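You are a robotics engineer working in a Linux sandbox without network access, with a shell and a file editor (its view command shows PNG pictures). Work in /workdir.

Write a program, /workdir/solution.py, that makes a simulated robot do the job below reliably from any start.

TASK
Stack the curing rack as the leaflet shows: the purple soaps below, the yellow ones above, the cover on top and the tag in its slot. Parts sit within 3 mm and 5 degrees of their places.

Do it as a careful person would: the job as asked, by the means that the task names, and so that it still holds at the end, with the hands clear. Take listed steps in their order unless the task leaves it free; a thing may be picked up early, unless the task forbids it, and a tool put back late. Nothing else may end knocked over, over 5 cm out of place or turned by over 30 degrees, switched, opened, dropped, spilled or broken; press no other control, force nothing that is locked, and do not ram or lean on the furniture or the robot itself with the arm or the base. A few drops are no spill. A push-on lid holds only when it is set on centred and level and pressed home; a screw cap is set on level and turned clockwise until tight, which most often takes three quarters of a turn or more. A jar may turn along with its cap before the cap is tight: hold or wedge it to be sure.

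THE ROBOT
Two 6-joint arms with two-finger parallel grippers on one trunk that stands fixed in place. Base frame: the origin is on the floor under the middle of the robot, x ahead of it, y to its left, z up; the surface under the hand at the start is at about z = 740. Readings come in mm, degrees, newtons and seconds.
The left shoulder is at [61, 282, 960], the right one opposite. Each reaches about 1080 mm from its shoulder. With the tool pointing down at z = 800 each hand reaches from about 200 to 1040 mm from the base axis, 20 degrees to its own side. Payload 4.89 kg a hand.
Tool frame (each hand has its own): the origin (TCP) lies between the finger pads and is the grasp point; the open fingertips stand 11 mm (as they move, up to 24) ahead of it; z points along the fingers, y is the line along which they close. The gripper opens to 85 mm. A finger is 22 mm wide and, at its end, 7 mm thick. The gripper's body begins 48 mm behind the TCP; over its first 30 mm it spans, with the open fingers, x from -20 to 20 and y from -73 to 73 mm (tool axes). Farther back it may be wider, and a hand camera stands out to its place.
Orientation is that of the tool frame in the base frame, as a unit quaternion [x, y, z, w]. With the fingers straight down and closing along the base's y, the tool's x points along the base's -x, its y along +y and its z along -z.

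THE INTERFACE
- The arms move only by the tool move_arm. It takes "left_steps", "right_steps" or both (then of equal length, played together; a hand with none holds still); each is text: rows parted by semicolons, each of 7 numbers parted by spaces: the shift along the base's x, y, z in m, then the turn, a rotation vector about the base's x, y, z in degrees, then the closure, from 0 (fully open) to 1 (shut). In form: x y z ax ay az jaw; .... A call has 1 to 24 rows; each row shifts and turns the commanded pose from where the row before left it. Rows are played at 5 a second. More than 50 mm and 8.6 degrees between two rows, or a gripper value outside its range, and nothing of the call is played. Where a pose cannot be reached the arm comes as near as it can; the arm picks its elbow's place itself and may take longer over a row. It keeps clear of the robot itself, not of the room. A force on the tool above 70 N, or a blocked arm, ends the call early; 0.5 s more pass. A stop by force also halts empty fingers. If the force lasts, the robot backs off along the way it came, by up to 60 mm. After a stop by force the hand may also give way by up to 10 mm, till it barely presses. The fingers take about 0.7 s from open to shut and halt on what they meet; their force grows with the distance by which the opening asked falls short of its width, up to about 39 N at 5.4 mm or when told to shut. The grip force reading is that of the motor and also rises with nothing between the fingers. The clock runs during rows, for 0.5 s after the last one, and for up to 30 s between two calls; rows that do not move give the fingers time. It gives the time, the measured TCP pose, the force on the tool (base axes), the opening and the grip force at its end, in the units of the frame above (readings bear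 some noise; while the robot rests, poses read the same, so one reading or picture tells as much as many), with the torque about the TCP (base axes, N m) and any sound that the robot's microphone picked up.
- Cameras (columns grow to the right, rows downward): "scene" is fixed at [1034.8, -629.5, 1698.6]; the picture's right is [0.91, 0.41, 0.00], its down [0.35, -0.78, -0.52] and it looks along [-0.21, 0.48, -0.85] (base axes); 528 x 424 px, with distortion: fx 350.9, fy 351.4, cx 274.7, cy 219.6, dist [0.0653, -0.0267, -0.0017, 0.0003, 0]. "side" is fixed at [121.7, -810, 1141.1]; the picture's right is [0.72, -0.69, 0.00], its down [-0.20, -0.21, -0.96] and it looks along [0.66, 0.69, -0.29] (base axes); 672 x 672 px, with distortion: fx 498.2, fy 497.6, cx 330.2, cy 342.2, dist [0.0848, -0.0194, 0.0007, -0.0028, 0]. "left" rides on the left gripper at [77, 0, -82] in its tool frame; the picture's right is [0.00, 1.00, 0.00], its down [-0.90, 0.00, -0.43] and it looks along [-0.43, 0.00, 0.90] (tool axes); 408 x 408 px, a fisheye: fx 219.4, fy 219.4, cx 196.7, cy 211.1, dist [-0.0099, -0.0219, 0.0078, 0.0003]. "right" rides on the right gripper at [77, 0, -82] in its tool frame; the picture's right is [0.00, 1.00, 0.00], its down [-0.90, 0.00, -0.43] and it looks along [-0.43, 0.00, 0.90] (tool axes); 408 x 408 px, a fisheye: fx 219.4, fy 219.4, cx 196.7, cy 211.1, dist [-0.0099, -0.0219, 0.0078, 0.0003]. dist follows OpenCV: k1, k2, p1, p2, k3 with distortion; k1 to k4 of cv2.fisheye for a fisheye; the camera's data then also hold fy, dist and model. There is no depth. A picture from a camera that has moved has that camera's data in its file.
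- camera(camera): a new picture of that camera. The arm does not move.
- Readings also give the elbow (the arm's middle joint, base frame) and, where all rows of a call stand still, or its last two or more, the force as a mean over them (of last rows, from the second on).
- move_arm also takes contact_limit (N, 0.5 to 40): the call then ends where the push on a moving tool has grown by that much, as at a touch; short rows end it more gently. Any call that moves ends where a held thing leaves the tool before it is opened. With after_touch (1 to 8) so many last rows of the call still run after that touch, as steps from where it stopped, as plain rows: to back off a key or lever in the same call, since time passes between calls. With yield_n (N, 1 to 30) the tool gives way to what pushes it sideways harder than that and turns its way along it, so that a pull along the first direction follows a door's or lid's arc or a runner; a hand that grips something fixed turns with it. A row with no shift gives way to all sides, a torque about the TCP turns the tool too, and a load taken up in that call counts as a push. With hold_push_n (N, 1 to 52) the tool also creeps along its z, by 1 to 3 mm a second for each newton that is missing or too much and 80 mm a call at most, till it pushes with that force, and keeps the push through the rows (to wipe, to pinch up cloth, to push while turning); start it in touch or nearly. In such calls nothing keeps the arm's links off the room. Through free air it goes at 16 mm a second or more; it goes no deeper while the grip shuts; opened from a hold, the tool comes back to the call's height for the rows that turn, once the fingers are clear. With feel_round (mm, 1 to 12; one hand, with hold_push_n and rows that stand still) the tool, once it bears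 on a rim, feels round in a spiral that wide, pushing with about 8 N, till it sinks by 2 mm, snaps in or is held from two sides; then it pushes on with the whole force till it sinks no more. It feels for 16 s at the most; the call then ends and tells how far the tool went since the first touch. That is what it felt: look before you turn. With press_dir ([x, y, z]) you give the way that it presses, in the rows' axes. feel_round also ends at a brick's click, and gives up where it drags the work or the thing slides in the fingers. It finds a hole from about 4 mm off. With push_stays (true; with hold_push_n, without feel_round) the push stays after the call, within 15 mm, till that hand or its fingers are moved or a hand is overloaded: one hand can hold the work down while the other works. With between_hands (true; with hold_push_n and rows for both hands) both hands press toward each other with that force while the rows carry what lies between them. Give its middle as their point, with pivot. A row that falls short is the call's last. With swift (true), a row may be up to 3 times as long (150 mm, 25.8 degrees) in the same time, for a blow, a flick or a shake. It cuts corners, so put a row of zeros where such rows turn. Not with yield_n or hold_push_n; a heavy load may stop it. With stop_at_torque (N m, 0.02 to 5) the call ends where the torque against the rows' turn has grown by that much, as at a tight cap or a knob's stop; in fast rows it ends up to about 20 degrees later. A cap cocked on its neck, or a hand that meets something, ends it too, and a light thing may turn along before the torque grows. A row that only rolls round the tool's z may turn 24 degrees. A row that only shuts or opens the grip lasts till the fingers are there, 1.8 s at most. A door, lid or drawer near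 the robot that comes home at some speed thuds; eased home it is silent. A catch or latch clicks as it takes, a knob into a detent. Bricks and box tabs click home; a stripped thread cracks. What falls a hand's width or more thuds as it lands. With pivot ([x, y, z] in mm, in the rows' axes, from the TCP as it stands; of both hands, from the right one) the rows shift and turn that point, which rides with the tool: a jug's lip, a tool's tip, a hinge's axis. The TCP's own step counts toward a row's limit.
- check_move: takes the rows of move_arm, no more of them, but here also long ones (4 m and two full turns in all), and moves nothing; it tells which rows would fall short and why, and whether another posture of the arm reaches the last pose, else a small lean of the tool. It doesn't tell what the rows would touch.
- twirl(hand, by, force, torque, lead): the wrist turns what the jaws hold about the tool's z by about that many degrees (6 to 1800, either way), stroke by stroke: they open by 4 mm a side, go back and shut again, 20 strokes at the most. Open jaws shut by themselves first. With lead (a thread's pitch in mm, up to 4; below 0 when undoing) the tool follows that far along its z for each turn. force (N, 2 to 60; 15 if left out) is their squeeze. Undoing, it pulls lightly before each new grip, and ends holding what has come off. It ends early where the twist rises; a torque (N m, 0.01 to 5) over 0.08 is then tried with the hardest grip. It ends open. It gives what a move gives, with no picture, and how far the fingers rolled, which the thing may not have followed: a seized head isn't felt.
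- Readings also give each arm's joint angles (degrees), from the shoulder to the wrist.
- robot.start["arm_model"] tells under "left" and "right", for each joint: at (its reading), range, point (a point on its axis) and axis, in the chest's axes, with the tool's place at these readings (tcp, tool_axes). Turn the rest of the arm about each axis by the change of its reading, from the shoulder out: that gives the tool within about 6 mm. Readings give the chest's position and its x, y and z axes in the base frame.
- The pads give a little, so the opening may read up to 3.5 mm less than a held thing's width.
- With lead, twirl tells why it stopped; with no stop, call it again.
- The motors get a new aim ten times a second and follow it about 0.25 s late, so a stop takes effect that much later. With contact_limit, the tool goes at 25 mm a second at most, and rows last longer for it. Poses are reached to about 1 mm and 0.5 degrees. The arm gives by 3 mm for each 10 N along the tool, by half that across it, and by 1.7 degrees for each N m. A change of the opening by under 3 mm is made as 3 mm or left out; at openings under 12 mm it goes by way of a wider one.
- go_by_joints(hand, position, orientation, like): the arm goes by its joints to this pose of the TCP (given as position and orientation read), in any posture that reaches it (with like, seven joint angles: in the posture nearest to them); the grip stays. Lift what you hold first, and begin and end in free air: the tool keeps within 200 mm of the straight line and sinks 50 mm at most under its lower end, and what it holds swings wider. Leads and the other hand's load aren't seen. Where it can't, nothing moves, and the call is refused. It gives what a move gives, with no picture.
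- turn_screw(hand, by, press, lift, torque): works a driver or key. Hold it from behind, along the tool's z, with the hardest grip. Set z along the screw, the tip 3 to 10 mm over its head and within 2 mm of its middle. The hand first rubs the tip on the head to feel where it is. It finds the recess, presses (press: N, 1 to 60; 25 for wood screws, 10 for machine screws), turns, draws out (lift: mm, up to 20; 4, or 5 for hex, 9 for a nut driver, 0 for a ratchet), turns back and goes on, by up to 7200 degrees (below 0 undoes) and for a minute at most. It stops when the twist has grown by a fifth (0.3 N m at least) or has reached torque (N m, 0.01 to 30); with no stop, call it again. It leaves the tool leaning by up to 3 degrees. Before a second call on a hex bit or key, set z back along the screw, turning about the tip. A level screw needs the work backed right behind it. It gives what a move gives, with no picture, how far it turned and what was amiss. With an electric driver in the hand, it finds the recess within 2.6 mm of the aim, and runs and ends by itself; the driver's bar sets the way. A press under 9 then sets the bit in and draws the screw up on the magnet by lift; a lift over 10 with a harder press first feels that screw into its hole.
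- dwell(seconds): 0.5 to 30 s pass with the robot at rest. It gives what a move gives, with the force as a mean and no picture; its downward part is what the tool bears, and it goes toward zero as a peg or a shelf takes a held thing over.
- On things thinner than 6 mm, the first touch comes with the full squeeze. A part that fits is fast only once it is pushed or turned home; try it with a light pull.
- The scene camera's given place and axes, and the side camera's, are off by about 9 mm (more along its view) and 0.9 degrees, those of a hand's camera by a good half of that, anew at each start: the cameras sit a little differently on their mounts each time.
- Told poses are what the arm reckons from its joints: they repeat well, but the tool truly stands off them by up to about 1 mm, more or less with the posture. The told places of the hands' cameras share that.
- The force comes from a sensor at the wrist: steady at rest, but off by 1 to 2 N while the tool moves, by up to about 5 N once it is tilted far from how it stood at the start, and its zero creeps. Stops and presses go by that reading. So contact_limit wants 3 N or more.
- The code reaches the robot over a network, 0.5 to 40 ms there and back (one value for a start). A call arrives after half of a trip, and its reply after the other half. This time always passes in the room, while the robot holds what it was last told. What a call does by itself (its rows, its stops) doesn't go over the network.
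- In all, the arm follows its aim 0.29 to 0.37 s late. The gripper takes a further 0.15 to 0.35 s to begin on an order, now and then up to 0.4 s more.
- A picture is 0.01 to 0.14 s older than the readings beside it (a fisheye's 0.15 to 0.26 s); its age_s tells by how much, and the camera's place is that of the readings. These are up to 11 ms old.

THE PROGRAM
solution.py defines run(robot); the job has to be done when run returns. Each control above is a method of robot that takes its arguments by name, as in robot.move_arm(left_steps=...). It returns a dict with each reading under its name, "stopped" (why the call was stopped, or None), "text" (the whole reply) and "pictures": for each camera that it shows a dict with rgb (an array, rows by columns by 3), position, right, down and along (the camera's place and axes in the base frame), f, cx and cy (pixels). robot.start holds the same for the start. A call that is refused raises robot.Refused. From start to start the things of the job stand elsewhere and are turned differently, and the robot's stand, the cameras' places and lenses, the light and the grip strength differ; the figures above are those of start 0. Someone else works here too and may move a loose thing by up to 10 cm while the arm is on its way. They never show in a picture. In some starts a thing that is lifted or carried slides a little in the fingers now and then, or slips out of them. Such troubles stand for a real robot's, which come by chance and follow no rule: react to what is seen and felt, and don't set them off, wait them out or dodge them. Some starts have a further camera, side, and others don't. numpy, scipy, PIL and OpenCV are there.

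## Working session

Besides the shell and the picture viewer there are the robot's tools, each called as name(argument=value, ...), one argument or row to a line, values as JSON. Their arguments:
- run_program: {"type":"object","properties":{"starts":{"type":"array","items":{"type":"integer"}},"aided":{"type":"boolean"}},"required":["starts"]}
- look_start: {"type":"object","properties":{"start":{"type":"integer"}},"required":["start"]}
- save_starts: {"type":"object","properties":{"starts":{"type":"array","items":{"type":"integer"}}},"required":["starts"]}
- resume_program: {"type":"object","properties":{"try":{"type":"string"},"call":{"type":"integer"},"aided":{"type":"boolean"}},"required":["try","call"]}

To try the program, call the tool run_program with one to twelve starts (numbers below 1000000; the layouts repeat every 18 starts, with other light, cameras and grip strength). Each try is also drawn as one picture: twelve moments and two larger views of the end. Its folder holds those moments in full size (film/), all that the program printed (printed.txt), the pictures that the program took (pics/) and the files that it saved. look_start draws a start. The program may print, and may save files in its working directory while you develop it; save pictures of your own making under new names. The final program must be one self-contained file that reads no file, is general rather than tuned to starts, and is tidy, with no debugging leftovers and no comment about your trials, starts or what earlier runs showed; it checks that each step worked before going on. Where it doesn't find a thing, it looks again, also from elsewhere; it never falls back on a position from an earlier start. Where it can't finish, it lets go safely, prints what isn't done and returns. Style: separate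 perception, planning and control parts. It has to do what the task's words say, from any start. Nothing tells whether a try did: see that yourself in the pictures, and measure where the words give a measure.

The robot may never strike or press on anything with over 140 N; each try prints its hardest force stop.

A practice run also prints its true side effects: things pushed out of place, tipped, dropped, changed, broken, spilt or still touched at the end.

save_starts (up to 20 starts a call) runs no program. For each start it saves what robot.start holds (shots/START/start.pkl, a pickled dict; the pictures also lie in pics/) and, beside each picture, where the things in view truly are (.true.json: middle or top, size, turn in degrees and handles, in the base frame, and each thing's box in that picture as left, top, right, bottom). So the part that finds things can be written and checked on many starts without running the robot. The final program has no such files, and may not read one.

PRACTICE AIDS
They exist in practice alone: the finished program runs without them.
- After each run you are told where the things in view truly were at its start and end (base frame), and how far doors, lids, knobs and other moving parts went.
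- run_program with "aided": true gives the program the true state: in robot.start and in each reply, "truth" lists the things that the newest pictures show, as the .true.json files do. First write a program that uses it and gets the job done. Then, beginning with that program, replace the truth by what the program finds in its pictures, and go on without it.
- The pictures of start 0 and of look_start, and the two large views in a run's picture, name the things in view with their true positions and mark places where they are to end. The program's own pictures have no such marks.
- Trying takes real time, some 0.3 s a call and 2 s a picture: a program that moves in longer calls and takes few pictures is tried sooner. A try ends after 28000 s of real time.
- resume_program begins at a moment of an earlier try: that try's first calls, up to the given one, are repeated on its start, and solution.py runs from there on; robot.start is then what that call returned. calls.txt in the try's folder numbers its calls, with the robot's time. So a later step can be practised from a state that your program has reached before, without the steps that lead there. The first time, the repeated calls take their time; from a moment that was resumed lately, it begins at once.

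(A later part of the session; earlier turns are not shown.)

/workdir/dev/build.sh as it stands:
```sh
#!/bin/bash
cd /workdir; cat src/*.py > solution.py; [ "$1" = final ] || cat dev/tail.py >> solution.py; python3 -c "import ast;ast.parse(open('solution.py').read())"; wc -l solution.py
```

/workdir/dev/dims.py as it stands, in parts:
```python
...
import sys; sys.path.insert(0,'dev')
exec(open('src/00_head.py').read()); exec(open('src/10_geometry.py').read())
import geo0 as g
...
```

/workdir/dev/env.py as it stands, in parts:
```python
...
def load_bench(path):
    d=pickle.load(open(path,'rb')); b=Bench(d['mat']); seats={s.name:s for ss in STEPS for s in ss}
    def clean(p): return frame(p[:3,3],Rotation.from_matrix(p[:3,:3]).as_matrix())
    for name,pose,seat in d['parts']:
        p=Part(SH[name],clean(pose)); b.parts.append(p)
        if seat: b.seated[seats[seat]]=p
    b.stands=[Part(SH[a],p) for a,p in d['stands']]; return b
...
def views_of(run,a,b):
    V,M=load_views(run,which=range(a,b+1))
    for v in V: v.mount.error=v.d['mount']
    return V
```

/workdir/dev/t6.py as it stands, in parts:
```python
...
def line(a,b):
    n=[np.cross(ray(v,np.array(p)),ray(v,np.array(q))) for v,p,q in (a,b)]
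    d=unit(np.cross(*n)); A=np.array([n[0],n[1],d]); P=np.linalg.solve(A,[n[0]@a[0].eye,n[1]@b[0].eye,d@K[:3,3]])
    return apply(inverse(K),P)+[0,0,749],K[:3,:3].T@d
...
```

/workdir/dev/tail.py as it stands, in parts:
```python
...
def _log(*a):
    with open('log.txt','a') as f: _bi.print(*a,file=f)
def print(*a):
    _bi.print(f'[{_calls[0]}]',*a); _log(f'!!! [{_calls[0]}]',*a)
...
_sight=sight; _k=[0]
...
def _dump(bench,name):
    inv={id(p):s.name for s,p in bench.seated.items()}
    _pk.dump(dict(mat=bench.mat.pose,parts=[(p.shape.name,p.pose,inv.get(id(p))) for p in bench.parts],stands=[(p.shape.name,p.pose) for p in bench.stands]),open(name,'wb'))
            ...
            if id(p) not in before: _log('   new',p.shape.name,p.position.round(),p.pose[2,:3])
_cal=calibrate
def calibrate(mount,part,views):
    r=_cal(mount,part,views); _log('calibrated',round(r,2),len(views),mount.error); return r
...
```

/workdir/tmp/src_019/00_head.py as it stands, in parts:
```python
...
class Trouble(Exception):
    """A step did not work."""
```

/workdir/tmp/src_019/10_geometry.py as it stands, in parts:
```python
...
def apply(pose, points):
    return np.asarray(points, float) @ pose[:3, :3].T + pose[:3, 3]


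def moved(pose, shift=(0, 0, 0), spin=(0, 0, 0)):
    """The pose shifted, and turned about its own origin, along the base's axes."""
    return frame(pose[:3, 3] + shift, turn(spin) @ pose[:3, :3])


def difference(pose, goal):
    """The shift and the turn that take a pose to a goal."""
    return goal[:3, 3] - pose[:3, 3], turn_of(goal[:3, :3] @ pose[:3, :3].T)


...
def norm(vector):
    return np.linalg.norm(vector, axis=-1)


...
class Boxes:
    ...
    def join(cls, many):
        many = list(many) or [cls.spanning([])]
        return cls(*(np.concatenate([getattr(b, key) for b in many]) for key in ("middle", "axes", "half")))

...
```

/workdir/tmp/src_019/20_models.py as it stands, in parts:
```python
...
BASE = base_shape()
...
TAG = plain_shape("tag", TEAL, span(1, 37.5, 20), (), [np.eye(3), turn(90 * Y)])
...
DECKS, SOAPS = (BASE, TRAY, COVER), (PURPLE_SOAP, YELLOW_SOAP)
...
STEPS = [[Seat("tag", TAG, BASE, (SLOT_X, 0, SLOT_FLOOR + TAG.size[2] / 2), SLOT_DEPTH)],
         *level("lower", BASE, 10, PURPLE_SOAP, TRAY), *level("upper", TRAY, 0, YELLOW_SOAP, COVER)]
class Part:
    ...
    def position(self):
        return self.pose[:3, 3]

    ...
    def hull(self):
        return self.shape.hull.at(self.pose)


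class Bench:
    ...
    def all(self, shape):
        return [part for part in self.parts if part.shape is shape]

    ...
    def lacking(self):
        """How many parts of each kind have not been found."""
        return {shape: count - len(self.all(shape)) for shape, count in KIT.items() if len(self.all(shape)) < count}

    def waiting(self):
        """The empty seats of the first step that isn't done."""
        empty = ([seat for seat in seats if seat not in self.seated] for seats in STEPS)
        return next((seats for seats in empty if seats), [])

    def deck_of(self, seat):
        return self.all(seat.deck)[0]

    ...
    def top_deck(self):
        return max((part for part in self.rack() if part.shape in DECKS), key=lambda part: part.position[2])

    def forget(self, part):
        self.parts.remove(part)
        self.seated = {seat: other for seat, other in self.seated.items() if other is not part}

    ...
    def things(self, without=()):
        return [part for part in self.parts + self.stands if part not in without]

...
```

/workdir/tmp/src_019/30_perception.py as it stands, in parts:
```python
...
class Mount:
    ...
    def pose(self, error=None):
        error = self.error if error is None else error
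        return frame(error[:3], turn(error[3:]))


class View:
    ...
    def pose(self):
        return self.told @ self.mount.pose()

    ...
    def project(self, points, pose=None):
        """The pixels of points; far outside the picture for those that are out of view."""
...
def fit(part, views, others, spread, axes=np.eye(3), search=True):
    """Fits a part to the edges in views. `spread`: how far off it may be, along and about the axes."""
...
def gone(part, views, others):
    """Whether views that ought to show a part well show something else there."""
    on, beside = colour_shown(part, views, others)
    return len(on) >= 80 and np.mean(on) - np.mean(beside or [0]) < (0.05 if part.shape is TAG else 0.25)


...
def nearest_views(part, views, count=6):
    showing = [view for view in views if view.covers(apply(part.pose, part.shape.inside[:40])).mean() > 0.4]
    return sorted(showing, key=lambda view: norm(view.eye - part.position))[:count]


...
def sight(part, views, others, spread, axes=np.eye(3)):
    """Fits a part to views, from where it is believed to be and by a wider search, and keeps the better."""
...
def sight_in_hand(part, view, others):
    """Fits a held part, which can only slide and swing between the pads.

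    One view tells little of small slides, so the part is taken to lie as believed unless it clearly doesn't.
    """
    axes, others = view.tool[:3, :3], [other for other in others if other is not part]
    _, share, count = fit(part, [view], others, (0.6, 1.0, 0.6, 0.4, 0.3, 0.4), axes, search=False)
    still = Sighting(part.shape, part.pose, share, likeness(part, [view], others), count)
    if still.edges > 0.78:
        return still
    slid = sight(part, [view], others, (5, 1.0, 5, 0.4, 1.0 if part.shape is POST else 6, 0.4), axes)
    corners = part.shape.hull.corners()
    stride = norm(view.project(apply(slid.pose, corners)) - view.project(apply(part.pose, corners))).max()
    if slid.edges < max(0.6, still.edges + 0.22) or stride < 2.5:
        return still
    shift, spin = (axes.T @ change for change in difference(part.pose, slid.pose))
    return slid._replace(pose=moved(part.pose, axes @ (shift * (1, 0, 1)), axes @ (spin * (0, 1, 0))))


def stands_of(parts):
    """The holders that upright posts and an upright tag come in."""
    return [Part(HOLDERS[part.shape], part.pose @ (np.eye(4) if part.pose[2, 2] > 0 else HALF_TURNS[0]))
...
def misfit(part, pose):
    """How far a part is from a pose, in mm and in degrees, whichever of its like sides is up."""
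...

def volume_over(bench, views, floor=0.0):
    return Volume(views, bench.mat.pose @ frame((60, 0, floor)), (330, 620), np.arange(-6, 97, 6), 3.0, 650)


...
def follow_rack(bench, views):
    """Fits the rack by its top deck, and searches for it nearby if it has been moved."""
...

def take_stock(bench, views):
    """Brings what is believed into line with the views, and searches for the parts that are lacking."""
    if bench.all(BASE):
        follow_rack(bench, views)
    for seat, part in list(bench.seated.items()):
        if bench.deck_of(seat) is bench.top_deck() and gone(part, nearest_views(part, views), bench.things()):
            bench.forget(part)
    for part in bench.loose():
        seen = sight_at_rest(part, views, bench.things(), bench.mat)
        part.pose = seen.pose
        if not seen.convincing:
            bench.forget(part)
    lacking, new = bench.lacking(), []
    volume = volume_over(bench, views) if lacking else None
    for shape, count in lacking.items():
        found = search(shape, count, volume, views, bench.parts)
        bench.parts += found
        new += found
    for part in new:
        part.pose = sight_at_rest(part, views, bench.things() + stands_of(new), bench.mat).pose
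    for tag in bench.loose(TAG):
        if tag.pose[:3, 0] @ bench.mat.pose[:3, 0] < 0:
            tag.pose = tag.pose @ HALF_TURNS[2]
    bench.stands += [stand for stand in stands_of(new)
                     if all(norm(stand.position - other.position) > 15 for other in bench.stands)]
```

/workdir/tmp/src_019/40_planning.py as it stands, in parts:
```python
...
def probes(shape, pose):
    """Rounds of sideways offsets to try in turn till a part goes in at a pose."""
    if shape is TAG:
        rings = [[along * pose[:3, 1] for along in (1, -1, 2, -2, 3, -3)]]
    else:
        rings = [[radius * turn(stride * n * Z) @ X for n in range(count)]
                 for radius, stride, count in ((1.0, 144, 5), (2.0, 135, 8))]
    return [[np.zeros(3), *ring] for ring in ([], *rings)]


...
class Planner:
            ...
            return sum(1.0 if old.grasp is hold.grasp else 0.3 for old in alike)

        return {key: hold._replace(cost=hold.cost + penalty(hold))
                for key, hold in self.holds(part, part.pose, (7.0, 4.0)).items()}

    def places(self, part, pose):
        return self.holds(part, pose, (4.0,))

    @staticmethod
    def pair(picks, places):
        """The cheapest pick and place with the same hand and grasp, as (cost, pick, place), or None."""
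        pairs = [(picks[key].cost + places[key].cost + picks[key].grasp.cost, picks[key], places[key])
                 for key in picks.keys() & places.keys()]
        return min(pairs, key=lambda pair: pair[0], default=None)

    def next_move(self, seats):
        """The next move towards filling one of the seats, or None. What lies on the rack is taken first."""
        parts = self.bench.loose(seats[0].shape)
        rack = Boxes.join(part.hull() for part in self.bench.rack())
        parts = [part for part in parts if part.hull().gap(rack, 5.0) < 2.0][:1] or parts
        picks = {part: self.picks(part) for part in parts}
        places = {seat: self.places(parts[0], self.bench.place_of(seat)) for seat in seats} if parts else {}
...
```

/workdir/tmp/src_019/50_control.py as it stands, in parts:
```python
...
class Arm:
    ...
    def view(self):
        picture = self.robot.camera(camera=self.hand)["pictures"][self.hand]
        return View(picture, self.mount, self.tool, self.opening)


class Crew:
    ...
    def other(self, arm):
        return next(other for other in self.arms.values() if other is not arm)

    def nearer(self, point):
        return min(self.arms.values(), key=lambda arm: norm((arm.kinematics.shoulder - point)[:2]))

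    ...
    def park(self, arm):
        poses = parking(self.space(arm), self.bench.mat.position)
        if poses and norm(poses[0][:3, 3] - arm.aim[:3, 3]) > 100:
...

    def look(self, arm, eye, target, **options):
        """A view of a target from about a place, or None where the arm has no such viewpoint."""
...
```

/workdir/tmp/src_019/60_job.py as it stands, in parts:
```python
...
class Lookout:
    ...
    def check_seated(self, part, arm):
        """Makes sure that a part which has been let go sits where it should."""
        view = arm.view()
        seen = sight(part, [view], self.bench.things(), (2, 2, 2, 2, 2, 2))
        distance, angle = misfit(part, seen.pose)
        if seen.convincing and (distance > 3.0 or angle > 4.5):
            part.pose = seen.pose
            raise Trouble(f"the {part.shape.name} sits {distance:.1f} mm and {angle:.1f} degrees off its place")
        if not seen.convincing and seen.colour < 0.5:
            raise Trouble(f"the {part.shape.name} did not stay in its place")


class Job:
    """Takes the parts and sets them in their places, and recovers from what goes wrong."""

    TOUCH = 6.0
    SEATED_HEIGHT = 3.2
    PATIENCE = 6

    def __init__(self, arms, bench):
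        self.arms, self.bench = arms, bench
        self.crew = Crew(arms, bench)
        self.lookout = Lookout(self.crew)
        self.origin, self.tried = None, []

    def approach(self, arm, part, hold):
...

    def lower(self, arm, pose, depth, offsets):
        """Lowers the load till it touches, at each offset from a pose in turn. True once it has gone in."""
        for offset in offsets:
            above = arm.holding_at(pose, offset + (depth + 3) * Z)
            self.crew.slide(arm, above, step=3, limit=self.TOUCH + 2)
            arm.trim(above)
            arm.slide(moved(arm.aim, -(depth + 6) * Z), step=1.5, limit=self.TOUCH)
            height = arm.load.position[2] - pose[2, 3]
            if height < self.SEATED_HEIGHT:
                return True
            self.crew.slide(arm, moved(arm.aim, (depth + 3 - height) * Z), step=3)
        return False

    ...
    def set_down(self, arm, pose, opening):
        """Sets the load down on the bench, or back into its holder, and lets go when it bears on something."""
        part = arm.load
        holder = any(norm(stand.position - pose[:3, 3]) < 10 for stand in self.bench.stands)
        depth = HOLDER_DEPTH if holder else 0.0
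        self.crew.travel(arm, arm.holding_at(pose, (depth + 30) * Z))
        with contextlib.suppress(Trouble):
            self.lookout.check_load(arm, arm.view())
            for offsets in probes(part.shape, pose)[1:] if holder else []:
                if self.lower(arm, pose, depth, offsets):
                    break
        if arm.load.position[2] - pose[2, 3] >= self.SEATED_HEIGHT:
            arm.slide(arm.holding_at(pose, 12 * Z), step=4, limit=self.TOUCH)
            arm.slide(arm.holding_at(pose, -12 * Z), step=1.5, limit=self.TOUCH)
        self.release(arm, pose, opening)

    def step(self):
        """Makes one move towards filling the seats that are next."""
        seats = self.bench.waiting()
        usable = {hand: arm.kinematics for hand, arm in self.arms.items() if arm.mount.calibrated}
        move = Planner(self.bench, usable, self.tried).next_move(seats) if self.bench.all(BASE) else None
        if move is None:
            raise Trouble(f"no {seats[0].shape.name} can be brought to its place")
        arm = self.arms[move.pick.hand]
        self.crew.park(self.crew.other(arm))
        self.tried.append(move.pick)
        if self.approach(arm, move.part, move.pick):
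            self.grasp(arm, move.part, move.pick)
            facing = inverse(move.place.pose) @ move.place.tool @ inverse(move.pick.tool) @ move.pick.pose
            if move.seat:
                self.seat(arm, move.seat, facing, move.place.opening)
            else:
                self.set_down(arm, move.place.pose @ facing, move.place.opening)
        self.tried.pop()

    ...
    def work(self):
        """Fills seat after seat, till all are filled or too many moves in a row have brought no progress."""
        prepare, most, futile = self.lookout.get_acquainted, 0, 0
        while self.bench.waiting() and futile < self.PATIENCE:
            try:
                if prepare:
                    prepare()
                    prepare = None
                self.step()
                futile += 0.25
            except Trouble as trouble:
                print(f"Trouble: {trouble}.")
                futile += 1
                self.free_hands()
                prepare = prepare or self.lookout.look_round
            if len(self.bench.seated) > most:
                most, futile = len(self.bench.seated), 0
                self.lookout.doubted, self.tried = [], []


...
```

```bash
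cd /workdir && cat > dev/ed.py <<'EOF'
def sub(path, old, new, count=1):
    path={'G':'src/10_geometry.py','M':'src/20_models.py','P':'src/30_perception.py','L':'src/40_planning.py','C':'src/50_control.py','J':'src/60_job.py','T':'dev/tail.py'}.get(path,path)
    s=open(path).read(); assert s.count(old)==1 or (count>1 and old in s), (path, s.count(old), old[:60]); open(path,'w').write(s.replace(old,new,count))
def block(path, start, end, new):
    path={'G':'src/10_geometry.py','M':'src/20_models.py','P':'src/30_perception.py','L':'src/40_planning.py','C':'src/50_control.py','J':'src/60_job.py','T':'dev/tail.py'}.get(path,path)
    s=open(path).read(); a=s.index(start); b=s.index(end,a) if end else len(s); open(path,'w').write(s[:a]+new+s[b:])
EOF
python3 - <<'EOF'
exec(open('dev/ed.py').read())
sub('P','''    corners = part.shape.hull.corners()
    stride = norm(view.project(apply(slid.pose, corners)) - view.project(apply(part.pose, corners))).max()
    if slid.edges < max(0.6, still.edges + 0.22) or stride < 2.5:
        return still
    shift, spin = (axes.T @ change for change in difference(part.pose, slid.pose))
    return slid._replace(pose=moved(part.pose, axes @ (shift * (1, 0, 1)), axes @ (spin * (0, 1, 0))))
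''','''    shift, spin = (axes.T @ change for change in difference(part.pose, slid.pose))
    slid = slid._replace(pose=moved(part.pose, axes @ (shift * (1, 0, 1)), axes @ (spin * (0, 1, 0))))
    corners = part.shape.hull.corners()
    stride = norm(view.project(apply(slid.pose, corners)) - view.project(apply(part.pose, corners))).max()
    return slid if slid.edges > max(0.6, still.edges + 0.22) and stride > 2.5 else still
''')
sub('P','''def take_stock(bench, views):
    """Brings what is believed into line with the views, and searches for the parts that are lacking."""
    if bench.all(BASE):
        follow_rack(bench, views)
    for seat, part in list(bench.seated.items()):
        if bench.deck_of(seat) is bench.top_deck() and gone(part, nearest_views(part, views), bench.things()):
            bench.forget(part)
''','''def review_seats(bench, views, seats):
    """Empties those of the seats whose parts the views clearly show astray or gone, and returns them."""
    emptied = []
    for seat in seats:
        part, others = bench.seated[seat], bench.things(without=[bench.seated[seat]])
        showing = nearest_views(part, views)
        if not showing:
            continue
        still = fit(part, showing, others, (0.8, 0.8, 0.5, 0.8, 0.8, 0.8), search=False)
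        seen = sight(part, showing, others, (3, 3, 3, 3, 3, 3))
        if seen.convincing and seen.count > 100 and seen.edges > still.share + 0.2 and astray(part, seen.pose):
            part.pose = seen.pose
            del bench.seated[seat]
        elif gone(part, showing, others) and still.share < 0.5:
            bench.forget(part)
        emptied += [] if seat in bench.seated else [seat]
    return emptied


def take_stock(bench, views):
    """Brings what is believed into line with the views, and searches for the parts that are lacking."""
    if bench.all(BASE):
        follow_rack(bench, views)
        review_seats(bench, views, bench.open_seats())
''')
sub('P','''def volume_over(bench''','''def astray(part, pose):
    """Whether a pose lies too far from the place where a part belongs."""
    distance, angle = misfit(part, pose)
    return distance > 2.8 or angle > 4.5


def volume_over(bench''')
sub('M','''    def deck_of(self, seat):''','''    def open_seats(self):
        """The filled seats that nothing has been stacked over."""
        return [seat for seat in self.seated if self.deck_of(seat) is self.top_deck()]

    def deck_of(self, seat):''')
sub('L','''[[along * pose[:3, 1] for along in (1, -1, 2, -2, 3, -3)]]''','''[[side * 1.1 * n * pose[:3, 1] for n in steps for side in (1, -1)] for steps in ((1, 2, 3), (4, 5, 6, 7))]''')
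sub('J','''        distance, angle = misfit(part, seen.pose)
        if seen.convincing and (distance > 3.0 or angle > 4.5):
            part.pose = seen.pose
            raise Trouble(f"the {part.shape.name} sits {distance:.1f} mm and {angle:.1f} degrees off its place")
''','''        if seen.convincing and astray(part, seen.pose):
            part.pose = seen.pose
            raise Trouble(f"the {part.shape.name} sits off its place")
''')
sub('J','''

class Job:''','''
    def review(self, seats):
        """Looks at the rack from both sides of its front, and makes sure that these seats are still filled."""
        crew, base, views = self.crew, self.bench.all(BASE)[0], []
        arm, top = crew.nearer(base.position), self.bench.top_deck().top - base.position[2]
        crew.park(crew.other(arm))
        for side in (1, -1):
            eye, target = apply(base.pose, [(-170, 110 * side, top / 2 + 190), (0, 20 * side, top / 2 + 20)])
            views += filter(None, [crew.look(arm, eye, target)])
        follow_rack(self.bench, views)
        for seat in review_seats(self.bench, views, seats):
            raise Trouble(f"the seat of {seat.name} is not filled as it should be")


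class Job:''')
sub('J','''    SEATED_HEIGHT = 3.2
''','')
sub('J',"            if height < self.SEATED_HEIGHT:","            if height < self.leeway(arm.load):")
sub('J',"pose[2, 3] >= self.SEATED_HEIGHT:","pose[2, 3] >= self.leeway(part):")
sub('J','''    def lower(self''','''    @staticmethod
    def leeway(part):
        """How high over its place a part may seem to stop, having slid unseen in the fingers, and yet be in."""
        return 9.0 if part.shape is TAG else 5.0

    def lower(self''')
sub('J','''        seats = self.bench.waiting()
        usable''','''        seats = self.bench.waiting()
        if seats[0].shape in DECKS and not self.reviewed:
            self.lookout.review(self.bench.open_seats())
            self.reviewed = True
        usable''')
sub('J',"        self.origin, self.tried = None, []\n","        self.origin, self.tried, self.reviewed = None, [], False\n")
sub('J','''                self.step()
                futile += 0.25
''','''                self.step()
                if not self.bench.waiting():
                    self.lookout.review(STEPS[0] + STEPS[-1])
                futile += 0.25
''')
sub('J',"                prepare = prepare or self.lookout.look_round\n","                prepare, self.reviewed = prepare or self.lookout.look_round, False\n")
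sub('J',"self.lookout.doubted, self.tried = [], []\n","self.lookout.doubted, self.tried, self.reviewed = [], [], False\n")
sub('T',"_cal=calibrate\n",'''_rs=review_seats
def review_seats(bench,views,seats):
    _dump(bench,f'r{views[0].n:03d}.pkl'); line=[]
    for seat in seats:
        part=bench.seated[seat]; sh=nearest_views(part,views); s=_sight(part,sh,bench.things(),(3,)*6); line.append(f'{seat.name[:1]}{seat.name[-1]} e{s.edges:.2f} c{s.colour:.2f} n{s.count} %.1f/%.1f'%misfit(part,s.pose))
    _deep[0]+=1; r=_rs(bench,views,seats); _deep[0]-=1
    _log(f'review v{views[0].n}',[s.name for s in r],' | '.join(line)); return r
_cal=calibrate
''')
EOF
cat > dev/t15.py <<'EOF'
exec(open('dev/env.py').read())
b=load_bench('runs/019_start22/b100_before.pkl'); V=views_of('019_start22',100,113)
t=time.time(); print([s.name for s in b.open_seats()], review_seats(b,V,b.open_seats()),time.time()-t)
b=load_bench('runs/010_start21/'+sorted(glob.glob('runs/010_start21/b*_before.pkl'))[1].split('/')[-1]); n=int(sorted(glob.glob('runs/010_start21/b*_before.pkl'))[1].split('/')[-1][1:4]); V=views_of('010_start21',n,n+13)
print(n,[s.name for s in b.open_seats()], [s.name for s in review_seats(b,V,b.open_seats())])
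EOF
python3 dev/t15.py; dev/build.sh; ls runs/010_start21/b*
```

```text
['yellow soap 4', 'yellow soap 1', 'yellow soap 2'] [] 0.8642213344573975
72 ['purple soap 4', 'purple soap 2', 'purple soap 3', 'purple soap 1', 'lower post 3', 'lower post 4', 'lower post 2', 'tag'] ['purple soap 4', 'purple soap 3', 'lower post 3', 'lower post 4', 'lower post 2']
1973 solution.py
runs/010_start21/b000_after.pkl
runs/010_start21/b000_before.pkl
runs/010_start21/b072_after.pkl
runs/010_start21/b072_before.pkl
runs/010_start21/b086_after.pkl
runs/010_start21/b086_before.pkl
runs/010_start21/b098_after.pkl
runs/010_start21/b098_before.pkl
runs/010_start21/b112_before.pkl
```

```bash
cd /workdir && cat > dev/t15.py <<'EOF'
exec(open('dev/env.py').read())
b=load_bench('runs/010_start21/b072_before.pkl'); V=views_of('010_start21',72,85)
old={s:p.pose for s,p in b.seated.items()}; P=dict(b.seated); base=b.all(BASE)[0].pose
follow_rack(b,V); print('base',difference(base,b.all(BASE)[0].pose))
old={s:p.pose for s,p in b.seated.items()}
for s in review_seats(b,V,b.open_seats()): print(s.name,P[s] in b.parts,difference(old[s],P[s].pose))
EOF
python3 dev/t15.py
```

```text
base (array([ 0.07, -1.84, -0.02]), array([-0.  , -0.  ,  0.13]))
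lower post 3 False (array([0., 0., 0.]), array([0., 0., 0.]))
lower post 4 False (array([0., 0., 0.]), array([0., 0., 0.]))
lower post 2 False (array([0., 0., 0.]), array([0., 0., 0.]))
```

run_program(
  starts=[20,18,37,39,23,24],
)

```text
start 20: the program ran to its end; ended at 1096 s after 484 calls; force stops 0; side effects: none; picture: runs/020_start20/film.png
truly, at the start (base frame, mm): curing rack base middle [588.0, 474.0, 766.0], turned -45.0 degrees; fresh lavender soap middle [436.0, 576.0, 778.0], turned -42.0 degrees; rack post middle [433.0, 454.0, 795.0], turned -45.0 degrees; fresh lavender soap middle [242.0, 603.0, 762.0], turned -174.0 degrees; rack post middle [395.0, 493.0, 795.0], turned -45.0 degrees; fresh lavender soap middle [411.0, 654.0, 762.0], turned -139.0 degrees; rack post middle [356.0, 532.0, 795.0], turned -45.0 degrees; fresh lavender soap middle [309.0, 762.0, 762.0], turned 156.0 degrees; rack post middle [317.0, 571.0, 795.0], turned -45.0 degrees; fresh lemongrass soap middle [689.0, 320.0, 778.0], turned -42.0 degrees; rack post middle [567.0, 319.0, 795.0], turned -45.0 degrees; fresh lemongrass soap middle [732.0, 278.0, 778.0], turned -47.0 degrees; rack post middle [606.0, 280.0, 795.0], turned -45.0 degrees; fresh lemongrass soap middle [701.0, 117.0, 761.0], turned -135.0 degrees; rack post middle [645.0, 241.0, 795.0], turned -45.0 degrees; fresh lemongrass soap middle [839.0, 221.0, 762.0], turned -139.0 degrees
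truly, at the end (base frame, mm): curing rack base middle [588.0, 474.0, 766.0], turned -45.0 degrees; fresh lavender soap middle [538.0, 526.0, 800.0], turned -46.0 degrees; rack post middle [468.0, 520.0, 818.0], turned -30.0 degrees; fresh lavender soap middle [640.0, 423.0, 800.0], turned -45.0 degrees; rack post middle [468.0, 520.0, 912.0], turned -46.0 degrees; fresh lavender soap middle [573.0, 491.0, 800.0], turned -45.0 degrees; rack post middle [545.0, 597.0, 912.0], turned -60.0 degrees; fresh lavender soap middle [607.0, 457.0, 800.0], turned -45.0 degrees; rack post middle [711.0, 429.0, 912.0], turned -75.0 degrees; fresh lemongrass soap middle [607.0, 459.0, 894.0], turned 135.0 degrees; rack post middle [711.0, 429.0, 818.0], turned -30.0 degrees; fresh lemongrass soap middle [641.0, 423.0, 894.0], turned -45.0 degrees; rack post middle [634.0, 353.0, 818.0], turned -45.0 degrees; fresh lemongrass soap middle [574.0, 493.0, 894.0], turned 136.0 degrees; rack post middle [544.0, 596.0, 818.0], turned -15.0 degrees; fresh lemongrass soap middle [540.0, 526.0, 894.0], turned 135.0 degrees
[3] Trouble: the left arm was stopped on its way: it fell short.
[484] The rack is stacked.

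start 18: the program ran to its end; ended at 1610 s after 633 calls; force stops 0; side effects: none; picture: runs/020_start18/film.png
truly, at the start (base frame, mm): curing rack base middle [796.0, -60.0, 766.0], turned -91.0 degrees; fresh lavender soap middle [771.0, 176.0, 762.0], turned -179.0 degrees; rack post middle [673.0, 37.0, 795.0], turned -91.0 degrees; fresh lavender soap middle [628.0, 296.0, 760.0], turned 179.0 degrees; rack post middle [674.0, 92.0, 795.0], turned -91.0 degrees; fresh lavender soap middle [765.0, 240.0, 778.0], turned -90.0 degrees; rack post middle [675.0, 147.0, 795.0], turned -91.0 degrees; fresh lavender soap middle [766.0, 300.0, 778.0], turned -94.0 degrees; rack post middle [676.0, 202.0, 795.0], turned -91.0 degrees; fresh lemongrass soap middle [808.0, -393.0, 762.0], turned -179.0 degrees; rack post middle [670.0, -153.0, 795.0], turned -91.0 degrees; fresh lemongrass soap middle [755.0, -300.0, 778.0], turned -93.0 degrees; rack post middle [669.0, -208.0, 795.0], turned -91.0 degrees; fresh lemongrass soap middle [662.0, -463.0, 762.0], turned 178.0 degrees; rack post middle [668.0, -263.0, 795.0], turned -91.0 degrees; fresh lemongrass soap middle [760.0, -482.0, 762.0], turned -95.0 degrees
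truly, at the end (base frame, mm): curing rack base middle [796.0, -60.0, 766.0], turned -91.0 degrees; fresh lavender soap middle [797.0, -132.0, 800.0], turned 90.0 degrees; rack post middle [746.0, 58.0, 818.0], turned -76.0 degrees; fresh lavender soap middle [798.0, -36.0, 800.0], turned 90.0 degrees; rack post middle [853.0, 57.0, 818.0], turned -121.0 degrees; fresh lavender soap middle [798.0, -85.0, 800.0], turned -91.0 degrees; rack post middle [675.0, 147.0, 795.0], turned -91.0 degrees; fresh lavender soap middle [798.0, 12.0, 800.0], turned -91.0 degrees; rack post middle [676.0, 202.0, 795.0], turned -91.0 degrees; fresh lemongrass soap middle [808.0, -393.0, 762.0], turned -179.0 degrees; rack post middle [742.0, -178.0, 818.0], turned -90.0 degrees; fresh lemongrass soap middle [755.0, -300.0, 778.0], turned -93.0 degrees; rack post middle [849.0, -180.0, 818.0], turned -91.0 degrees; fresh lemongrass soap middle [662.0, -463.0, 762.0], turned 178.0 degrees; rack post middle [668.0, -263.0, 795.0], turned -91.0 degrees; fresh lemongrass soap middle [760.0, -482.0, 762.0], turned -95.0 degrees
[221] Trouble: the purple soap is not where it was.
[431] Trouble: the yellow soap is not where it was.
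[465] Trouble: no yellow soap can be brought to its place.
[506] Trouble: the yellow soap is not where it was.
[547] Trouble: the yellow soap is not where it was.
[589] Trouble: the yellow soap is not where it was.
[629] Trouble: the yellow soap is not where it was.
[633] Not done: yellow soap 1, yellow soap 2, yellow soap 3, yellow soap 4, upper post 1, upper post 2, upper post 3, upper post 4, cover.

start 37: the program ran to its end; ended at 1766 s after 735 calls; force stops 0; side effects: none; picture: runs/020_start37/film.png
truly, at the start (base frame, mm): curing rack base middle [854.0, -65.0, 766.0], turned -90.0 degrees; fresh lavender soap middle [796.0, 137.0, 762.0], turned 179.0 degrees; rack post middle [730.0, 30.0, 795.0], turned -90.0 degrees; fresh lavender soap middle [701.0, 280.0, 762.0], turned 159.0 degrees; rack post middle [730.0, 85.0, 795.0], turned -90.0 degrees; fresh lavender soap middle [818.0, 235.0, 778.0], turned -89.0 degrees; rack post middle [730.0, 140.0, 795.0], turned -90.0 degrees; fresh lavender soap middle [819.0, 325.0, 762.0], turned 140.0 degrees; rack post middle [730.0, 195.0, 795.0], turned -90.0 degrees; fresh lemongrass soap middle [818.0, -245.0, 778.0], turned -87.0 degrees; rack post middle [730.0, -160.0, 795.0], turned -90.0 degrees; fresh lemongrass soap middle [720.0, -440.0, 762.0], turned 169.0 degrees; rack post middle [730.0, -215.0, 795.0], turned -90.0 degrees; fresh lemongrass soap middle [818.0, -365.0, 778.0], turned -89.0 degrees; rack post middle [730.0, -270.0, 795.0], turned -90.0 degrees; fresh lemongrass soap middle [801.0, -313.0, 762.0], turned 179.0 degrees
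truly, at the end (base frame, mm): curing rack base middle [855.0, -65.0, 766.0], turned -90.0 degrees; fresh lavender soap middle [856.0, -41.0, 800.0], turned 90.0 degrees; rack post middle [801.0, 53.0, 818.0], turned -76.0 degrees; fresh lavender soap middle [856.0, -137.0, 800.0], turned 90.0 degrees; rack post middle [909.0, 53.0, 818.0], turned -121.0 degrees; fresh lavender soap middle [855.0, 7.0, 800.0], turned -90.0 degrees; rack post middle [801.0, 54.0, 912.0], turned -76.0 degrees; fresh lavender soap middle [856.0, -89.0, 800.0], turned 91.0 degrees; rack post middle [909.0, 53.0, 912.0], turned -106.0 degrees; fresh lemongrass soap middle [856.0, -88.0, 894.0], turned -90.0 degrees; rack post middle [802.0, -183.0, 818.0], turned -105.0 degrees; fresh lemongrass soap middle [855.0, 7.0, 894.0], turned -90.0 degrees; rack post middle [910.0, -183.0, 818.0], turned -76.0 degrees; fresh lemongrass soap middle [855.0, -137.0, 894.0], turned -90.0 degrees; rack post middle [802.0, -183.0, 912.0], turned -107.0 degrees; fresh lemongrass soap middle [856.0, -41.0, 894.0], turned -90.0 degrees
[360] Trouble: the yellow soap is not where it was.
[547] Trouble: no cover can be brought to its place.
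[583] Trouble: no cover can be brought to its place.
[623] Trouble: no cover can be brought to its place.
[658] Trouble: no cover can be brought to its place.
[698] Trouble: no cover can be brought to its place.
[733] Trouble: no cover can be brought to its place.
[735] Not done: cover.

start 39: the program ran to its end; ended at 1169 s after 471 calls; force stops 0; side effects: none; picture: runs/020_start39/film.png
truly, at the start (base frame, mm): curing rack base middle [854.0, -65.0, 766.0], turned -90.0 degrees; fresh lavender soap middle [794.0, 105.0, 762.0], turned 179.0 degrees; rack post middle [730.0, 30.0, 795.0], turned -90.0 degrees; fresh lavender soap middle [818.0, 175.0, 778.0], turned -92.0 degrees; rack post middle [730.0, 85.0, 795.0], turned -90.0 degrees; fresh lavender soap middle [818.0, 235.0, 778.0], turned -89.0 degrees; rack post middle [730.0, 140.0, 795.0], turned -90.0 degrees; fresh lavender soap middle [833.0, 373.0, 761.0], turned 90.0 degrees; rack post middle [730.0, 195.0, 795.0], turned -90.0 degrees; fresh lemongrass soap middle [818.0, -245.0, 778.0], turned -87.0 degrees; rack post middle [730.0, -160.0, 795.0], turned -90.0 degrees; fresh lemongrass soap middle [691.0, -427.0, 762.0], turned -178.0 degrees; rack post middle [730.0, -215.0, 795.0], turned -90.0 degrees; fresh lemongrass soap middle [830.0, -330.0, 762.0], turned 179.0 degrees; rack post middle [730.0, -270.0, 795.0], turned -90.0 degrees; fresh lemongrass soap middle [834.0, -460.0, 762.0], turned -91.0 degrees
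truly, at the end (base frame, mm): curing rack base middle [854.0, -65.0, 766.0], turned -90.0 degrees; fresh lavender soap middle [856.0, -89.0, 800.0], turned 90.0 degrees; rack post middle [801.0, 53.0, 818.0], turned -75.0 degrees; fresh lavender soap middle [854.0, 7.0, 800.0], turned -90.0 degrees; rack post middle [908.0, 53.0, 818.0], turned -119.0 degrees; fresh lavender soap middle [854.0, -41.0, 800.0], turned -90.0 degrees; rack post middle [730.0, 140.0, 795.0], turned -90.0 degrees; fresh lavender soap middle [855.0, -137.0, 800.0], turned 91.0 degrees; rack post middle [730.0, 195.0, 795.0], turned -90.0 degrees; fresh lemongrass soap middle [818.0, -245.0, 778.0], turned -87.0 degrees; rack post middle [801.0, -183.0, 818.0], turned -105.0 degrees; fresh lemongrass soap middle [691.0, -427.0, 762.0], turned -178.0 degrees; rack post middle [909.0, -184.0, 818.0], turned -75.0 degrees; fresh lemongrass soap middle [830.0, -330.0, 762.0], turned 179.0 degrees; rack post middle [730.0, -270.0, 795.0], turned -90.0 degrees; fresh lemongrass soap middle [834.0, -460.0, 762.0], turned -91.0 degrees
[277] Trouble: no tray can be brought to its place.
[316] Trouble: no tray can be brought to its place.
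[353] Trouble: no tray can be brought to its place.
[392] Trouble: no tray can be brought to its place.
[429] Trouble: no tray can be brought to its place.
[468] Trouble: no tray can be brought to its place.
[471] Not done: tray, yellow soap 1, yellow soap 2, yellow soap 3, yellow soap 4, upper post 1, upper post 2, upper post 3, upper post 4, cover.

start 23: the program ran to its end; ended at 1633 s after 617 calls; force stops 0; side effects: none; picture: runs/020_start23/film.png
truly, at the start (base frame, mm): curing rack base middle [854.0, -65.0, 766.0], turned -90.0 degrees; fresh lavender soap middle [707.0, 301.0, 762.0], turned -168.0 degrees; rack post middle [730.0, 30.0, 795.0], turned -90.0 degrees; fresh lavender soap middle [851.0, 139.0, 762.0], turned -179.0 degrees; rack post middle [730.0, 85.0, 795.0], turned -90.0 degrees; fresh lavender soap middle [805.0, 245.0, 762.0], turned -179.0 degrees; rack post middle [730.0, 140.0, 795.0], turned -90.0 degrees; fresh lavender soap middle [832.0, 333.0, 762.0], turned 73.0 degrees; rack post middle [730.0, 195.0, 795.0], turned -90.0 degrees; fresh lemongrass soap middle [725.0, -417.0, 762.0], turned -179.0 degrees; rack post middle [730.0, -160.0, 795.0], turned -90.0 degrees; fresh lemongrass soap middle [815.0, -267.0, 762.0], turned -179.0 degrees; rack post middle [730.0, -215.0, 795.0], turned -90.0 degrees; fresh lemongrass soap middle [794.0, -377.0, 762.0], turned -179.0 degrees; rack post middle [730.0, -270.0, 795.0], turned -90.0 degrees; fresh lemongrass soap middle [821.0, -463.0, 762.0], turned -179.0 degrees
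truly, at the end (base frame, mm): curing rack base middle [854.0, -65.0, 766.0], turned -90.0 degrees; fresh lavender soap middle [854.0, -88.0, 800.0], turned 90.0 degrees; rack post middle [801.0, 53.0, 818.0], turned -74.0 degrees; fresh lavender soap middle [854.0, -41.0, 800.0], turned 90.0 degrees; rack post middle [909.0, 53.0, 818.0], turned -120.0 degrees; fresh lavender soap middle [854.0, 8.0, 800.0], turned 90.0 degrees; rack post middle [729.0, 141.0, 795.0], turned -90.0 degrees; fresh lavender soap middle [853.0, -137.0, 800.0], turned -90.0 degrees; rack post middle [730.0, 195.0, 795.0], turned -90.0 degrees; fresh lemongrass soap middle [725.0, -417.0, 762.0], turned -179.0 degrees; rack post middle [801.0, -183.0, 818.0], turned -90.0 degrees; fresh lemongrass soap middle [815.0, -267.0, 762.0], turned -179.0 degrees; rack post middle [730.0, -216.0, 795.0], turned -90.0 degrees; fresh lemongrass soap middle [794.0, -377.0, 762.0], turned -179.0 degrees; rack post middle [730.0, -270.0, 795.0], turned -90.0 degrees; fresh lemongrass soap middle [821.0, -463.0, 762.0], turned -179.0 degrees
[274] Trouble: the base is not where it was.
[351] Trouble: the base is not where it was.
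[401] Trouble: the base is not where it was.
[454] Trouble: the base is not where it was.
[503] Trouble: the base is not where it was.
[557] Trouble: the base is not where it was.
[607] Trouble: the base is not where it was.
[617] Not done: lower post 2, tray, yellow soap 1, yellow soap 2, yellow soap 3, yellow soap 4, upper post 1, upper post 2, upper post 3, upper post 4, cover.

start 24: the program ran to its end; ended at 983 s after 345 calls; force stops 0; side effects: none; picture: runs/020_start24/film.png
truly, at the start (base frame, mm): curing rack base middle [856.0, -16.0, 766.0], turned -92.0 degrees; fresh lavender soap middle [737.0, 316.0, 762.0], turned -147.0 degrees; rack post middle [735.0, 83.0, 795.0], turned -92.0 degrees; fresh lavender soap middle [844.0, 165.0, 762.0], turned 177.0 degrees; rack post middle [737.0, 138.0, 795.0], turned -92.0 degrees; fresh lavender soap middle [832.0, 274.0, 762.0], turned 177.0 degrees; rack post middle [738.0, 193.0, 795.0], turned -92.0 degrees; fresh lavender soap middle [824.0, 398.0, 762.0], turned 104.0 degrees; rack post middle [740.0, 248.0, 795.0], turned -92.0 degrees; fresh lemongrass soap middle [814.0, -195.0, 778.0], turned -89.0 degrees; rack post middle [728.0, -107.0, 795.0], turned -92.0 degrees; fresh lemongrass soap middle [812.0, -255.0, 778.0], turned -94.0 degrees; rack post middle [727.0, -162.0, 795.0], turned -92.0 degrees; fresh lemongrass soap middle [698.0, -370.0, 762.0], turned -160.0 degrees; rack post middle [725.0, -217.0, 795.0], turned -92.0 degrees; fresh lemongrass soap middle [838.0, -377.0, 762.0], turned 177.0 degrees
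truly, at the end (base frame, mm): curing rack base middle [856.0, -16.0, 766.0], turned -92.0 degrees; fresh lavender soap middle [860.0, 56.0, 800.0], turned 88.0 degrees; rack post middle [735.0, 83.0, 795.0], turned -92.0 degrees; fresh lavender soap middle [857.0, -41.0, 800.0], turned 88.0 degrees; rack post middle [737.0, 138.0, 795.0], turned -92.0 degrees; fresh lavender soap middle [832.0, 274.0, 762.0], turned 177.0 degrees; rack post middle [738.0, 193.0, 795.0], turned -92.0 degrees; fresh lavender soap middle [857.0, 8.0, 800.0], turned 88.0 degrees; rack post middle [740.0, 248.0, 795.0], turned -92.0 degrees; fresh lemongrass soap middle [814.0, -195.0, 778.0], turned -89.0 degrees; rack post middle [728.0, -107.0, 795.0], turned -92.0 degrees; fresh lemongrass soap middle [812.0, -255.0, 778.0], turned -94.0 degrees; rack post middle [727.0, -162.0, 795.0], turned -92.0 degrees; fresh lemongrass soap middle [698.0, -370.0, 762.0], turned -160.0 degrees; rack post middle [725.0, -217.0, 795.0], turned -92.0 degrees; fresh lemongrass soap middle [838.0, -377.0, 762.0], turned 177.0 degrees
[177] Trouble: no purple soap can be brought to its place.
[213] Trouble: no purple soap can be brought to its place.
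[243] Trouble: no purple soap can be brought to its place.
[278] Trouble: no purple soap can be brought to its place.
[308] Trouble: no purple soap can be brought to its place.
[343] Trouble: no purple soap can be brought to its place.
[345] Not done: purple soap 1, lower post 1, lower post 2, lower post 3, lower post 4, tray, yellow soap 1, yellow soap 2, yellow soap 3, yellow soap 4, upper post 1, upper post 2, upper post 3, upper post 4, cover.
```

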